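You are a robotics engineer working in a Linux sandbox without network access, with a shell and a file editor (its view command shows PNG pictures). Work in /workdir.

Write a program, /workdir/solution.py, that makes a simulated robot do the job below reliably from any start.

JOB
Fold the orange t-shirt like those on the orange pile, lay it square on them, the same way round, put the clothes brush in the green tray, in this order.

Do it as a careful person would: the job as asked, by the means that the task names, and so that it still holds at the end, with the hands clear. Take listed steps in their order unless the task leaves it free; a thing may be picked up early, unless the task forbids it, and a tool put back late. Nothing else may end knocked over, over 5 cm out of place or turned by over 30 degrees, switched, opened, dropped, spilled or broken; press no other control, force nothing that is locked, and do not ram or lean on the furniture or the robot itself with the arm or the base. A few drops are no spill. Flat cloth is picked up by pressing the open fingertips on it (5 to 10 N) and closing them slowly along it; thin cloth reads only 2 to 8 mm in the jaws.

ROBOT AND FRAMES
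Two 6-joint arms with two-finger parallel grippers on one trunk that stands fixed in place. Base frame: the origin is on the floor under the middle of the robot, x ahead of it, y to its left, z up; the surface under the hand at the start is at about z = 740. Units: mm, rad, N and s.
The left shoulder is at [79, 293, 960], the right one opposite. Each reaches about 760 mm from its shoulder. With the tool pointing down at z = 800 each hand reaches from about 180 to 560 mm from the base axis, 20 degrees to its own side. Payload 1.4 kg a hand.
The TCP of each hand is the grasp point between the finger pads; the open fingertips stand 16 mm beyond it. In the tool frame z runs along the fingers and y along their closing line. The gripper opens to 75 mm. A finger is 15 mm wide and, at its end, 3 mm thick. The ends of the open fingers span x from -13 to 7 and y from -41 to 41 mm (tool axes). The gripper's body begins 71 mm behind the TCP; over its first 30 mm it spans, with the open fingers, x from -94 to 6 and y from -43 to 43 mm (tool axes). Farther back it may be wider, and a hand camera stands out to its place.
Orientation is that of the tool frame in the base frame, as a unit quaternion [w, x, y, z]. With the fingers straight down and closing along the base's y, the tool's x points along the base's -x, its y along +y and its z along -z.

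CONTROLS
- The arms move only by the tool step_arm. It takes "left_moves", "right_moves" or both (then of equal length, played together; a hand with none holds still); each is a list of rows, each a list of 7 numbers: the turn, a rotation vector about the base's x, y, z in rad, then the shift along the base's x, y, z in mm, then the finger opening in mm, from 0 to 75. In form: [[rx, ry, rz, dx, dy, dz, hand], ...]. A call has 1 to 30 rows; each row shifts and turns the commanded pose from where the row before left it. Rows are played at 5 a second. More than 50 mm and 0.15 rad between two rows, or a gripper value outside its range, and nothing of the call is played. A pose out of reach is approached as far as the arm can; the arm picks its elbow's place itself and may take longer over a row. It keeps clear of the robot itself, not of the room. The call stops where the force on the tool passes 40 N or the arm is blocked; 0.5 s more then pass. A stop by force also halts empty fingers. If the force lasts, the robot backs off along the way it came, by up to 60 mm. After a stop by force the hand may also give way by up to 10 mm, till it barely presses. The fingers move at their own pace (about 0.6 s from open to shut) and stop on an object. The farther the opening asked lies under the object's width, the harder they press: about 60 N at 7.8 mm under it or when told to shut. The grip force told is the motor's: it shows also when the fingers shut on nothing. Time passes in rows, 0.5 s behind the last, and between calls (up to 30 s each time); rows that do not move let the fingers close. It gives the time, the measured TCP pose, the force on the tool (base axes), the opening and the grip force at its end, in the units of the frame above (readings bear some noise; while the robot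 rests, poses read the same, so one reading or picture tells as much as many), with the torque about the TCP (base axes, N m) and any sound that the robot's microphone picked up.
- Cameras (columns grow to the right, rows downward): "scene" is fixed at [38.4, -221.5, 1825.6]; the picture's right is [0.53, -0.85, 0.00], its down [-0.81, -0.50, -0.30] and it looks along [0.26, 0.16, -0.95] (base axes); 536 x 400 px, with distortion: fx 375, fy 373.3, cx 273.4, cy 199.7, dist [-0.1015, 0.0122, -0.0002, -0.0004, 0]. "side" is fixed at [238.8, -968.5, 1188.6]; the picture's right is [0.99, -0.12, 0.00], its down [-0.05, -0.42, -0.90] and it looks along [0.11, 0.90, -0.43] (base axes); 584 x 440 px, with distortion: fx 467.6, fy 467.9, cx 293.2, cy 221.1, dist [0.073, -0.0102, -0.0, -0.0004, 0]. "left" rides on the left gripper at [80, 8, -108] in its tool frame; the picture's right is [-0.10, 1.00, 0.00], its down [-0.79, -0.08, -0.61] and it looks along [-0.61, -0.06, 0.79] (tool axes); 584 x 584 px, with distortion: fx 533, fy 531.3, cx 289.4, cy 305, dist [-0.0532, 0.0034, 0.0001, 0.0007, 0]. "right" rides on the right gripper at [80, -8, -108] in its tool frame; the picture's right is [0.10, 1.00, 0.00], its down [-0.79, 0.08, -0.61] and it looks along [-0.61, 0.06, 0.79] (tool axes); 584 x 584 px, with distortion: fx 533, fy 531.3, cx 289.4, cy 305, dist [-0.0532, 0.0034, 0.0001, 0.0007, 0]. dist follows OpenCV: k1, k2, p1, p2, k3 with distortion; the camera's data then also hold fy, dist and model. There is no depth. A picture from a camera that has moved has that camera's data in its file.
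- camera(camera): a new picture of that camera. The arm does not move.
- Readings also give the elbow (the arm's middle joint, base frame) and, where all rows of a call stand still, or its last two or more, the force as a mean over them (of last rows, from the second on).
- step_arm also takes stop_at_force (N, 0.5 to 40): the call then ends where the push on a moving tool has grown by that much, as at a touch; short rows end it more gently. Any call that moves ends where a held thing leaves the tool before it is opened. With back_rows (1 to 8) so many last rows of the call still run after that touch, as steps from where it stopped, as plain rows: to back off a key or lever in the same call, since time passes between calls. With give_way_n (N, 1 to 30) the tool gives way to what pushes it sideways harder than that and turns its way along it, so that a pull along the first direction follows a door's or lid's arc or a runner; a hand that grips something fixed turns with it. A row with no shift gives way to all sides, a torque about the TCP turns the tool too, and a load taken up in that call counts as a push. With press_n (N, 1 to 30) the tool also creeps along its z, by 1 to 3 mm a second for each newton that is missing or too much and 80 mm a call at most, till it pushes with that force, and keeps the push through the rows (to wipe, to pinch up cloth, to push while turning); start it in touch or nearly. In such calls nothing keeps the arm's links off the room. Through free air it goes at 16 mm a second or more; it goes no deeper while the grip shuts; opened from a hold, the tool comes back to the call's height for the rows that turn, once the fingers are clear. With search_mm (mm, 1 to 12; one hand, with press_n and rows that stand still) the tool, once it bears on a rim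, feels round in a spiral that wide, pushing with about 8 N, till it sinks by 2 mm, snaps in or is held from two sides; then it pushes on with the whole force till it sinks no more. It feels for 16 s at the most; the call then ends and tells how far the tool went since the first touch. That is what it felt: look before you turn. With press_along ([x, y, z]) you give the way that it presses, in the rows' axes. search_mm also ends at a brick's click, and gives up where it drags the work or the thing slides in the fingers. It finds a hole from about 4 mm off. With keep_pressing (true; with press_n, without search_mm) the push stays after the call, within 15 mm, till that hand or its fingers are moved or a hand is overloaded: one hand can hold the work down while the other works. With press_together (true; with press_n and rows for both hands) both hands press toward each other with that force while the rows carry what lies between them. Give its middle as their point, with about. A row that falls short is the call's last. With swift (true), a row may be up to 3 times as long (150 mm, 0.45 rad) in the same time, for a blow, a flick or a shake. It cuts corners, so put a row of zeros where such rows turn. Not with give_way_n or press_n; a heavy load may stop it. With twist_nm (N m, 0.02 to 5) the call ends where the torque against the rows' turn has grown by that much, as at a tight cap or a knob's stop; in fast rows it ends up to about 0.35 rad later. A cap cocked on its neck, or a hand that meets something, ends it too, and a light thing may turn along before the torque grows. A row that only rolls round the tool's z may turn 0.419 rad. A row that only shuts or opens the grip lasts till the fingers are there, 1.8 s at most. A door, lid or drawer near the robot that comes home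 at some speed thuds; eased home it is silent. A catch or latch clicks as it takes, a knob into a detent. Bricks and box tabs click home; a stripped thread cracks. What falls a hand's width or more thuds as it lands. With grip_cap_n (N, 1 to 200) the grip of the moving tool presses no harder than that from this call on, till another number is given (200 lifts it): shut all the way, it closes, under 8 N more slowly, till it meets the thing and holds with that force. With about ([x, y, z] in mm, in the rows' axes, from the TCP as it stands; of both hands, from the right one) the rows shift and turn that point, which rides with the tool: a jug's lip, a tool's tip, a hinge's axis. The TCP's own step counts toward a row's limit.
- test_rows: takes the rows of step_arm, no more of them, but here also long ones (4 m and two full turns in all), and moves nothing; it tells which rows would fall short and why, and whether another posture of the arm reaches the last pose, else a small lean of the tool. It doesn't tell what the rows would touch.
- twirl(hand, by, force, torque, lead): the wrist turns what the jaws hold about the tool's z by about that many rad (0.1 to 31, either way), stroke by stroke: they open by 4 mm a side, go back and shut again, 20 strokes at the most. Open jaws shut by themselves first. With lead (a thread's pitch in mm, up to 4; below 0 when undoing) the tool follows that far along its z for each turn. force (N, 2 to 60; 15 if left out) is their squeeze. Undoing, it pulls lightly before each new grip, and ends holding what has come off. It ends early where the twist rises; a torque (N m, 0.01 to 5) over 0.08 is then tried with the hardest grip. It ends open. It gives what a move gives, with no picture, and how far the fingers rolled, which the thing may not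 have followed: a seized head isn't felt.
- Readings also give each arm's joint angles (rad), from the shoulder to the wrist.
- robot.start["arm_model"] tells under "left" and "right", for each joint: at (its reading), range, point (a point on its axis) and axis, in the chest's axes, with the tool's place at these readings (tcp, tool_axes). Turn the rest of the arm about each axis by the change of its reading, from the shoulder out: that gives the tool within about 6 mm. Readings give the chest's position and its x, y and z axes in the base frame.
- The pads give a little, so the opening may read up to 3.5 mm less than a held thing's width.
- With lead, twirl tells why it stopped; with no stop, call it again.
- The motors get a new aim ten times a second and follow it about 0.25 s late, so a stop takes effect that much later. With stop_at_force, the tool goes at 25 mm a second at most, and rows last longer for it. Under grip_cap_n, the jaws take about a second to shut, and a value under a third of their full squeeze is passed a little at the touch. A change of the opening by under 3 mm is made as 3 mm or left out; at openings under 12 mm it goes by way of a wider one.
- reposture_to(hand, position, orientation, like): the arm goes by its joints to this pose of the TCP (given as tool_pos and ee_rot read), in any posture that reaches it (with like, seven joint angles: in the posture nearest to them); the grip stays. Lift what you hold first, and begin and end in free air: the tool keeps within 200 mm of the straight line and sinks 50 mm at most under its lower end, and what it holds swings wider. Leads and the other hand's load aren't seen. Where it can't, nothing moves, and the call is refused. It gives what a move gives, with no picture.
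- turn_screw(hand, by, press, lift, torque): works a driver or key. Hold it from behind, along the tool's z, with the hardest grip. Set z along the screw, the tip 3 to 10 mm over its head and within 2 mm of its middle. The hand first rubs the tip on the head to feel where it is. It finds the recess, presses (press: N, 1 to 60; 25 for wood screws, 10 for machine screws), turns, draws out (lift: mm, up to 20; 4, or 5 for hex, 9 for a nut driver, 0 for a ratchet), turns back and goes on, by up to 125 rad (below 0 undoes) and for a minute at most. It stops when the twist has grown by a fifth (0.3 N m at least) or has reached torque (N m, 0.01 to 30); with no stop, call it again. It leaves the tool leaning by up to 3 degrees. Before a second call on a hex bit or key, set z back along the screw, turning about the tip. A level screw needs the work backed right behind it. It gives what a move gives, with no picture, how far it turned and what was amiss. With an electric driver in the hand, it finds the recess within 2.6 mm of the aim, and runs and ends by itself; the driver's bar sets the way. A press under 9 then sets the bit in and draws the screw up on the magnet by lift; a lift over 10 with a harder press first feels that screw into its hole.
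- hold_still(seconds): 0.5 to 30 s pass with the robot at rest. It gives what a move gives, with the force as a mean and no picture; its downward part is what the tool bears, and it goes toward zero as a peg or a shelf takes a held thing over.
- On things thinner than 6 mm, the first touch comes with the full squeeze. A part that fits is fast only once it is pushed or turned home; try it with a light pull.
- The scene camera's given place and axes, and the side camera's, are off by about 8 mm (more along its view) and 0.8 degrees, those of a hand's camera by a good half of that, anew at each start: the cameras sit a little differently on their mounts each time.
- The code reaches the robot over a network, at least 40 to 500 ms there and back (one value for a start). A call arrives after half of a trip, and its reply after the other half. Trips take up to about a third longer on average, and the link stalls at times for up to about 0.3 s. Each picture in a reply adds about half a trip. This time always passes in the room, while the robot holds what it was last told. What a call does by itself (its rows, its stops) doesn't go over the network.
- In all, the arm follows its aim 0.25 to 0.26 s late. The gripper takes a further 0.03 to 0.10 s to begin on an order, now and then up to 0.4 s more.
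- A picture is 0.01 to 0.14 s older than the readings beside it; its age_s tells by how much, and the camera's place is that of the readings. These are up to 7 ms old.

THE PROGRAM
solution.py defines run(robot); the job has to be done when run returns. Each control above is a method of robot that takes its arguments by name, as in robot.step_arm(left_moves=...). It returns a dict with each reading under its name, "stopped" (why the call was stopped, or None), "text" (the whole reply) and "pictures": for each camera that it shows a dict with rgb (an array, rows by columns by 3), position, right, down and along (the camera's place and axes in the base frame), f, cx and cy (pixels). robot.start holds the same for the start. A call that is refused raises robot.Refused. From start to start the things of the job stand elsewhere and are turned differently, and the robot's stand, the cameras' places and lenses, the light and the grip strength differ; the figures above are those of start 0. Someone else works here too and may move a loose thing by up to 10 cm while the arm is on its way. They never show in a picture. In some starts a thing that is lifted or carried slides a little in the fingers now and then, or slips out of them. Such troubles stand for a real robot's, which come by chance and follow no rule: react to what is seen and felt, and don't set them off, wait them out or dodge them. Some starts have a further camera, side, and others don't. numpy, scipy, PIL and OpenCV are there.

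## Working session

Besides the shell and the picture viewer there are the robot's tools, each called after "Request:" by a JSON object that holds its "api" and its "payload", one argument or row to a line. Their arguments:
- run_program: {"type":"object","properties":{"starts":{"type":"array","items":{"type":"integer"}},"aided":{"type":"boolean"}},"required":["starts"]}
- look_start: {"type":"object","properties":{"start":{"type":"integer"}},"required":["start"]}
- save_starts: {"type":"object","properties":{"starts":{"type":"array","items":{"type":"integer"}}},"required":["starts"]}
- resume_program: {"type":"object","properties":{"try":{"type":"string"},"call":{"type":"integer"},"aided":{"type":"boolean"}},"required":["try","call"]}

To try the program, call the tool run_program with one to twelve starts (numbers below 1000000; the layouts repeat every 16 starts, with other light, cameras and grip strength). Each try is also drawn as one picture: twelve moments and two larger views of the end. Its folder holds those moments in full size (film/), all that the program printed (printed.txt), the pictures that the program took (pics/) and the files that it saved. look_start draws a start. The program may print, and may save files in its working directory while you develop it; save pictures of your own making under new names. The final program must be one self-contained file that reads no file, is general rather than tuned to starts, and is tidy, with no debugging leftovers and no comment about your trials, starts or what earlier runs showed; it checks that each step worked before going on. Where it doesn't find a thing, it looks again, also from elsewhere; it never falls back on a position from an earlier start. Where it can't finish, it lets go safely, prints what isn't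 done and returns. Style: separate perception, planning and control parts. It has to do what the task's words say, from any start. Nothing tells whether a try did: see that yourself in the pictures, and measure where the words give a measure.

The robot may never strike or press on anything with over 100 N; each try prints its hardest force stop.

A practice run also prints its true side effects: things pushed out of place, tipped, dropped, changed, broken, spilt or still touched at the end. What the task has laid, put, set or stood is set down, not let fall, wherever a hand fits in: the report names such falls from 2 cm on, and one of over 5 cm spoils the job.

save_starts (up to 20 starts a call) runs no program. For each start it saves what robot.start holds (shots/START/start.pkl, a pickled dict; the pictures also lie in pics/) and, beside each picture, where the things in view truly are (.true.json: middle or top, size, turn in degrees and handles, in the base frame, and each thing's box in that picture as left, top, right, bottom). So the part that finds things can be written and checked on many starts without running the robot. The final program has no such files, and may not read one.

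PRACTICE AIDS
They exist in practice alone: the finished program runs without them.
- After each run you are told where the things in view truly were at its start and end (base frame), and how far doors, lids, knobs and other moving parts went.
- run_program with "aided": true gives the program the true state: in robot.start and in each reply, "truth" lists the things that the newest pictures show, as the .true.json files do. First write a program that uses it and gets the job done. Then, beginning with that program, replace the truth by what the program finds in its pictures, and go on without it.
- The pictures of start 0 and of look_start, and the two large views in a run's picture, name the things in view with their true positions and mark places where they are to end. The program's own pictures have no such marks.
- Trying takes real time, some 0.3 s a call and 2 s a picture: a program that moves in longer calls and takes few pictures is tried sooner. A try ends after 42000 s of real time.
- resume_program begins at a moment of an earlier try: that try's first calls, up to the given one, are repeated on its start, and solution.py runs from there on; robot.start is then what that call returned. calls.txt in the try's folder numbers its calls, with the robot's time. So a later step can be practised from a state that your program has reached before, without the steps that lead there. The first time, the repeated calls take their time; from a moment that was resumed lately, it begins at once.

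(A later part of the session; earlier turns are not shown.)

Request:
{"api": "run_program", "payload": {
  "starts": [163,179,195,115,133,149,167,135,134,132,137,126],
  "aided": true
}}

```text
start 163: the program ran to its end; ended at 285 s after 137 calls; force stops 0; side effects: none; picture: runs/031_start163/film.png
truly, at the start (base frame, mm): orange shop t-shirt middle [562.0, 185.0, 742.0], its own corners (two of the hem, then the upper outer ends) [[772.0, 41.0, 742.0], [762.0, 342.0, 743.0], [453.0, 411.0, 743.0], [469.0, -49.0, 743.0]], the middle of its top edge [382.0, 179.0, 742.0], 100% lying open; clothes brush middle [480.0, 567.0, 755.0], turned -38.0 degrees; green tray top [505.0, -345.0, 744.0], turned -90.0 degrees; folded orange t-shirt middle [496.0, -166.0, 770.0], turned -86.0 degrees; folded orange t-shirt middle [503.0, -171.0, 750.0], turned -88.0 degrees; green tray middle [505.0, -345.0, 750.0], turned -90.0 degrees
truly, at the end (base frame, mm): orange shop t-shirt middle [482.0, -169.0, 794.0], its own corners (two of the hem, then the upper outer ends) [[555.0, -127.0, 791.0], [559.0, -204.0, 786.0], [536.0, -143.0, 786.0], [537.0, -210.0, 796.0]], the middle of its top edge [579.0, -160.0, 784.0], 28% lying open; clothes brush middle [509.0, -341.0, 759.0], turned -85.0 degrees; green tray top [505.0, -345.0, 744.0], turned -90.0 degrees; green tray middle [505.0, -345.0, 750.0], turned -90.0 degrees; folded orange t-shirt middle [496.0, -166.0, 770.0], turned -86.0 degrees; folded orange t-shirt middle [503.0, -171.0, 750.0], turned -88.0 degrees

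start 179: the program ran to its end; ended at 236 s after 91 calls; force stops 0; side effects: none; picture: runs/031_start179/film.png
truly, at the start (base frame, mm): orange shop t-shirt middle [562.0, 185.0, 742.0], its own corners (two of the hem, then the upper outer ends) [[772.0, 41.0, 742.0], [762.0, 342.0, 743.0], [453.0, 411.0, 743.0], [469.0, -49.0, 743.0]], the middle of its top edge [382.0, 179.0, 742.0], 100% lying open; clothes brush middle [480.0, 567.0, 755.0], turned -38.0 degrees; green tray top [505.0, -345.0, 744.0], turned -90.0 degrees; folded orange t-shirt middle [496.0, -166.0, 770.0], turned -86.0 degrees; folded orange t-shirt middle [503.0, -171.0, 750.0], turned -88.0 degrees; green tray middle [505.0, -345.0, 750.0], turned -90.0 degrees
truly, at the end (base frame, mm): orange shop t-shirt middle [525.0, 146.0, 751.0], its own corners (two of the hem, then the upper outer ends) [[364.0, 221.0, 742.0], [334.0, 179.0, 742.0], [625.0, 167.0, 741.0], [603.0, 79.0, 745.0]], the middle of its top edge [681.0, 116.0, 742.0], 42% lying open; clothes brush middle [480.0, 567.0, 755.0], turned -38.0 degrees; green tray top [505.0, -345.0, 744.0], turned -90.0 degrees; green tray middle [505.0, -345.0, 750.0], turned -90.0 degrees; folded orange t-shirt middle [496.0, -166.0, 770.0], turned -86.0 degrees; folded orange t-shirt middle [503.0, -171.0, 750.0], turned -88.0 degrees
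Not done: folding the shirt onto the pile; putting the brush in the tray (the fingers get no hold of the shirt).

start 195: the program ran to its end; ended at 356 s after 151 calls; force stops 0; side effects: none; picture: runs/031_start195/film.png
truly, at the start (base frame, mm): orange shop t-shirt middle [562.0, 185.0, 742.0], its own corners (two of the hem, then the upper outer ends) [[772.0, 41.0, 742.0], [762.0, 342.0, 743.0], [453.0, 411.0, 743.0], [469.0, -49.0, 743.0]], the middle of its top edge [382.0, 179.0, 742.0], 100% lying open; clothes brush middle [480.0, 567.0, 755.0], turned -38.0 degrees; green tray top [505.0, -345.0, 744.0], turned -90.0 degrees; folded orange t-shirt middle [496.0, -166.0, 770.0], turned -86.0 degrees; folded orange t-shirt middle [503.0, -171.0, 750.0], turned -88.0 degrees; green tray middle [505.0, -345.0, 750.0], turned -90.0 degrees
truly, at the end (base frame, mm): orange shop t-shirt middle [469.0, -164.0, 795.0], its own corners (two of the hem, then the upper outer ends) [[549.0, -127.0, 788.0], [577.0, -197.0, 787.0], [525.0, -149.0, 789.0], [524.0, -196.0, 803.0]], the middle of its top edge [551.0, -131.0, 790.0], 25% lying open; clothes brush middle [506.0, -343.0, 759.0], turned -85.0 degrees; green tray top [505.0, -345.0, 744.0], turned -90.0 degrees; green tray middle [505.0, -345.0, 750.0], turned -90.0 degrees; folded orange t-shirt middle [496.0, -166.0, 770.0], turned -85.0 degrees; folded orange t-shirt middle [503.0, -171.0, 750.0], turned -88.0 degrees

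start 115: the program ran to its end; ended at 313 s after 147 calls; force stops 0; side effects: none; picture: runs/031_start115/film.png
truly, at the start (base frame, mm): orange shop t-shirt middle [562.0, 185.0, 742.0], its own corners (two of the hem, then the upper outer ends) [[772.0, 41.0, 742.0], [762.0, 342.0, 743.0], [453.0, 411.0, 743.0], [469.0, -49.0, 743.0]], the middle of its top edge [382.0, 179.0, 742.0], 100% lying open; clothes brush middle [480.0, 567.0, 755.0], turned -38.0 degrees; green tray top [505.0, -345.0, 744.0], turned -90.0 degrees; folded orange t-shirt middle [496.0, -166.0, 770.0], turned -86.0 degrees; folded orange t-shirt middle [503.0, -171.0, 750.0], turned -88.0 degrees; green tray middle [505.0, -345.0, 750.0], turned -90.0 degrees
truly, at the end (base frame, mm): orange shop t-shirt middle [460.0, -164.0, 794.0], its own corners (two of the hem, then the upper outer ends) [[540.0, -133.0, 788.0], [558.0, -217.0, 787.0], [511.0, -148.0, 787.0], [513.0, -201.0, 796.0]], the middle of its top edge [552.0, -156.0, 787.0], 26% lying open; clothes brush middle [506.0, -340.0, 759.0], turned -84.0 degrees; green tray top [505.0, -345.0, 744.0], turned -90.0 degrees; green tray middle [505.0, -345.0, 750.0], turned -90.0 degrees; folded orange t-shirt middle [485.0, -174.0, 770.0], turned -91.0 degrees; folded orange t-shirt middle [491.0, -181.0, 750.0], turned -93.0 degrees

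start 133: the program ran to its end; ended at 341 s after 137 calls; force stops 0; side effects: none; picture: runs/031_start133/film.png
truly, at the start (base frame, mm): orange shop t-shirt middle [462.0, 35.0, 742.0], its own corners (two of the hem, then the upper outer ends) [[672.0, -109.0, 742.0], [662.0, 192.0, 743.0], [353.0, 261.0, 743.0], [369.0, -199.0, 743.0]], the middle of its top edge [282.0, 29.0, 742.0], 100% lying open; clothes brush middle [415.0, 429.0, 755.0], turned -62.0 degrees; green tray top [405.0, -495.0, 744.0], turned -90.0 degrees; folded orange t-shirt middle [384.0, -318.0, 770.0], turned -87.0 degrees; folded orange t-shirt middle [391.0, -324.0, 750.0], turned -90.0 degrees; green tray middle [405.0, -495.0, 750.0], turned -90.0 degrees
truly, at the end (base frame, mm): orange shop t-shirt middle [363.0, -323.0, 795.0], its own corners (two of the hem, then the upper outer ends) [[440.0, -266.0, 788.0], [439.0, -356.0, 785.0], [409.0, -324.0, 788.0], [417.0, -354.0, 803.0]], the middle of its top edge [458.0, -319.0, 782.0], 27% lying open; clothes brush middle [405.0, -495.0, 763.0], turned -92.0 degrees; green tray top [405.0, -495.0, 744.0], turned -90.0 degrees; green tray middle [405.0, -495.0, 750.0], turned -90.0 degrees; folded orange t-shirt middle [384.0, -318.0, 770.0], turned -87.0 degrees; folded orange t-shirt middle [391.0, -324.0, 750.0], turned -90.0 degrees

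start 149: the program ran to its end; ended at 326 s after 157 calls; force stops 0; side effects: none; picture: runs/031_start149/film.png
truly, at the start (base frame, mm): orange shop t-shirt middle [462.0, 35.0, 742.0], its own corners (two of the hem, then the upper outer ends) [[672.0, -109.0, 742.0], [662.0, 192.0, 743.0], [353.0, 261.0, 743.0], [369.0, -199.0, 743.0]], the middle of its top edge [282.0, 29.0, 742.0], 100% lying open; clothes brush middle [415.0, 429.0, 755.0], turned -62.0 degrees; green tray top [405.0, -495.0, 744.0], turned -90.0 degrees; folded orange t-shirt middle [384.0, -318.0, 770.0], turned -87.0 degrees; folded orange t-shirt middle [391.0, -324.0, 750.0], turned -90.0 degrees
truly, at the end (base frame, mm): orange shop t-shirt middle [377.0, -319.0, 792.0], its own corners (two of the hem, then the upper outer ends) [[457.0, -261.0, 785.0], [479.0, -351.0, 790.0], [460.0, -312.0, 788.0], [431.0, -337.0, 794.0]], the middle of its top edge [466.0, -304.0, 790.0], 29% lying open; clothes brush middle [401.0, -494.0, 759.0], turned -91.0 degrees; green tray top [405.0, -495.0, 744.0], turned -90.0 degrees; green tray middle [405.0, -495.0, 750.0], turned -90.0 degrees; folded orange t-shirt middle [384.0, -318.0, 770.0], turned -87.0 degrees; folded orange t-shirt middle [391.0, -324.0, 750.0], turned -90.0 degrees

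start 167: the program ran to its end; ended at 318 s after 142 calls; force stops 0; side effects: none; picture: runs/031_start167/film.png
truly, at the start (base frame, mm): orange shop t-shirt middle [462.0, 185.0, 742.0], its own corners (two of the hem, then the upper outer ends) [[672.0, 41.0, 742.0], [662.0, 342.0, 743.0], [353.0, 411.0, 743.0], [369.0, -49.0, 743.0]], the middle of its top edge [282.0, 179.0, 742.0], 100% lying open; clothes brush middle [413.0, 521.0, 755.0], turned 136.0 degrees; green tray top [405.0, -345.0, 744.0], turned -90.0 degrees; folded orange t-shirt middle [382.0, -177.0, 770.0], turned -83.0 degrees; folded orange t-shirt middle [389.0, -180.0, 750.0], turned -85.0 degrees; green tray middle [405.0, -345.0, 750.0], turned -90.0 degrees
truly, at the end (base frame, mm): orange shop t-shirt middle [361.0, -181.0, 793.0], its own corners (two of the hem, then the upper outer ends) [[421.0, -130.0, 788.0], [466.0, -209.0, 786.0], [406.0, -152.0, 786.0], [434.0, -187.0, 790.0]], the middle of its top edge [457.0, -179.0, 784.0], 29% lying open; clothes brush middle [401.0, -346.0, 759.0], turned 89.0 degrees; green tray top [405.0, -345.0, 744.0], turned -90.0 degrees; green tray middle [405.0, -345.0, 750.0], turned -90.0 degrees; folded orange t-shirt middle [382.0, -181.0, 770.0], turned -84.0 degrees; folded orange t-shirt middle [388.0, -184.0, 750.0], turned -86.0 degrees

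start 135: the program ran to its end; ended at 294 s after 143 calls; force stops 0; side effects: none; picture: runs/031_start135/film.png
truly, at the start (base frame, mm): orange shop t-shirt middle [462.0, 185.0, 742.0], its own corners (two of the hem, then the upper outer ends) [[672.0, 41.0, 742.0], [662.0, 342.0, 743.0], [353.0, 411.0, 743.0], [369.0, -49.0, 743.0]], the middle of its top edge [282.0, 179.0, 742.0], 100% lying open; clothes brush middle [413.0, 521.0, 755.0], turned 136.0 degrees; green tray top [405.0, -345.0, 744.0], turned -90.0 degrees; folded orange t-shirt middle [382.0, -177.0, 770.0], turned -83.0 degrees; folded orange t-shirt middle [389.0, -180.0, 750.0], turned -85.0 degrees; green tray middle [405.0, -345.0, 750.0], turned -90.0 degrees
truly, at the end (base frame, mm): orange shop t-shirt middle [360.0, -187.0, 793.0], its own corners (two of the hem, then the upper outer ends) [[421.0, -120.0, 787.0], [468.0, -255.0, 789.0], [393.0, -150.0, 793.0], [426.0, -205.0, 793.0]], the middle of its top edge [455.0, -187.0, 783.0], 29% lying open; clothes brush middle [397.0, -345.0, 759.0], turned 89.0 degrees; green tray top [405.0, -345.0, 744.0], turned -90.0 degrees; crushed cardboard box middle [234.0, -800.0, 870.0], turned 0.0 degrees; green tray middle [405.0, -345.0, 750.0], turned -90.0 degrees; folded orange t-shirt middle [382.0, -178.0, 770.0], turned -83.0 degrees; folded orange t-shirt middle [389.0, -180.0, 750.0], turned -85.0 degrees

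start 134: the program ran to its end; ended at 327 s after 154 calls; force stops 0; side effects: none; picture: runs/031_start134/film.png
truly, at the start (base frame, mm): orange shop t-shirt middle [562.0, 85.0, 742.0], its own corners (two of the hem, then the upper outer ends) [[772.0, -59.0, 742.0], [762.0, 242.0, 743.0], [453.0, 311.0, 743.0], [469.0, -149.0, 743.0]], the middle of its top edge [382.0, 79.0, 742.0], 100% lying open; clothes brush middle [483.0, 399.0, 755.0], turned 127.0 degrees; green tray top [505.0, -445.0, 744.0], turned -90.0 degrees; folded orange t-shirt middle [495.0, -268.0, 770.0], turned -98.0 degrees; folded orange t-shirt middle [498.0, -275.0, 750.0], turned -100.0 degrees
truly, at the end (base frame, mm): orange shop t-shirt middle [470.0, -254.0, 795.0], its own corners (two of the hem, then the upper outer ends) [[554.0, -244.0, 786.0], [527.0, -305.0, 782.0], [517.0, -232.0, 790.0], [511.0, -316.0, 801.0]], the middle of its top edge [576.0, -251.0, 782.0], 27% lying open; clothes brush middle [511.0, -444.0, 759.0], turned 97.0 degrees; green tray top [505.0, -445.0, 744.0], turned -90.0 degrees; folded orange t-shirt middle [493.0, -271.0, 770.0], turned -99.0 degrees; folded orange t-shirt middle [495.0, -277.0, 750.0], turned -102.0 degrees; green tray middle [505.0, -445.0, 750.0], turned -90.0 degrees

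start 132: the program ran to its end; ended at 232 s after 109 calls; force stops 0; side effects: none; picture: runs/031_start132/film.png
truly, at the start (base frame, mm): orange shop t-shirt middle [562.0, -15.0, 742.0], its own corners (two of the hem, then the upper outer ends) [[772.0, -159.0, 742.0], [762.0, 142.0, 743.0], [453.0, 211.0, 743.0], [469.0, -249.0, 743.0]], the middle of its top edge [382.0, -21.0, 742.0], 100% lying open; clothes brush middle [419.0, 388.0, 755.0], turned -3.0 degrees; green tray top [505.0, -545.0, 744.0], turned -90.0 degrees; folded orange t-shirt middle [478.0, -362.0, 770.0], turned -85.0 degrees; folded orange t-shirt middle [485.0, -367.0, 750.0], turned -88.0 degrees
truly, at the end (base frame, mm): orange shop t-shirt middle [407.0, -338.0, 794.0], its own corners (two of the hem, then the upper outer ends) [[457.0, -300.0, 790.0], [503.0, -359.0, 802.0], [447.0, -307.0, 799.0], [468.0, -321.0, 801.0]], the middle of its top edge [490.0, -323.0, 785.0], 27% lying open; clothes brush middle [419.0, 388.0, 755.0], turned -3.0 degrees; green tray top [505.0, -545.0, 744.0], turned -90.0 degrees; folded orange t-shirt middle [444.0, -346.0, 770.0], turned -80.0 degrees; folded orange t-shirt middle [452.0, -348.0, 750.0], turned -83.0 degrees; green tray middle [505.0, -545.0, 750.0], turned -90.0 degrees
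Not done: folding the shirt onto the pile; putting the brush in the tray (the shirt does not lie square on the pile).

start 137: the program ran to its end; ended at 353 s after 165 calls; force stops 0; side effects: none; picture: runs/031_start137/film.png
truly, at the start (base frame, mm): orange shop t-shirt middle [562.0, 135.0, 742.0], its own corners (two of the hem, then the upper outer ends) [[772.0, -9.0, 742.0], [762.0, 292.0, 743.0], [453.0, 361.0, 743.0], [469.0, -99.0, 743.0]], the middle of its top edge [382.0, 129.0, 742.0], 100% lying open; clothes brush middle [456.0, 459.0, 755.0], turned 80.0 degrees; green tray top [505.0, -395.0, 744.0], turned -90.0 degrees; folded orange t-shirt middle [454.0, -214.0, 770.0], turned -87.0 degrees; folded orange t-shirt middle [461.0, -221.0, 750.0], turned -89.0 degrees; green tray middle [505.0, -395.0, 750.0], turned -90.0 degrees
truly, at the end (base frame, mm): orange shop t-shirt middle [438.0, -216.0, 794.0], its own corners (two of the hem, then the upper outer ends) [[534.0, -151.0, 792.0], [521.0, -237.0, 792.0], [498.0, -215.0, 787.0], [471.0, -274.0, 804.0]], the middle of its top edge [528.0, -192.0, 788.0], 26% lying open; clothes brush middle [505.0, -397.0, 759.0], turned 94.0 degrees; green tray top [505.0, -395.0, 744.0], turned -90.0 degrees; green tray middle [505.0, -395.0, 750.0], turned -90.0 degrees; folded orange t-shirt middle [454.0, -215.0, 770.0], turned -87.0 degrees; folded orange t-shirt middle [461.0, -221.0, 750.0], turned -89.0 degrees

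start 126: the program ran to its end; ended at 248 s after 106 calls; force stops 0; side effects: shop pile was pushed out of place; picture: runs/031_start126/film.png
truly, at the start (base frame, mm): orange shop t-shirt middle [412.0, 135.0, 742.0], its own corners (two of the hem, then the upper outer ends) [[622.0, -9.0, 742.0], [612.0, 292.0, 743.0], [303.0, 361.0, 743.0], [319.0, -99.0, 743.0]], the middle of its top edge [232.0, 129.0, 742.0], 100% lying open; clothes brush middle [256.0, 396.0, 755.0], turned -179.0 degrees; green tray top [355.0, -395.0, 744.0], turned -90.0 degrees; folded orange t-shirt middle [338.0, -214.0, 770.0], turned -83.0 degrees; folded orange t-shirt middle [345.0, -216.0, 750.0], turned -85.0 degrees; green tray middle [355.0, -395.0, 750.0], turned -90.0 degrees
truly, at the end (base frame, mm): orange shop t-shirt middle [264.0, -209.0, 793.0], its own corners (two of the hem, then the upper outer ends) [[337.0, -169.0, 790.0], [371.0, -223.0, 786.0], [294.0, -155.0, 793.0], [316.0, -233.0, 794.0]], the middle of its top edge [353.0, -177.0, 787.0], 27% lying open; clothes brush middle [256.0, 396.0, 755.0], turned -179.0 degrees; green tray top [355.0, -395.0, 744.0], turned -90.0 degrees; folded orange t-shirt middle [282.0, -200.0, 770.0], turned -74.0 degrees; green tray middle [355.0, -395.0, 750.0], turned -90.0 degrees; folded orange t-shirt middle [291.0, -201.0, 750.0], turned -78.0 degrees
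Not done: folding the shirt onto the pile; putting the brush in the tray (the shirt does not lie square on the pile).
```

```bash
cd /workdir && ls runs | tail -15 && wc -l src/*
```

```text
030_start167
030_start179
030_start195
031_start115
031_start126
031_start132
031_start133
031_start134
031_start135
031_start137
031_start149
031_start163
031_start167
031_start179
031_start195
   88 src/0_head.py
  340 src/1_perception.py
  383 src/2_planning.py
  147 src/3_control.py
  316 src/4_job.py
 1274 total
```

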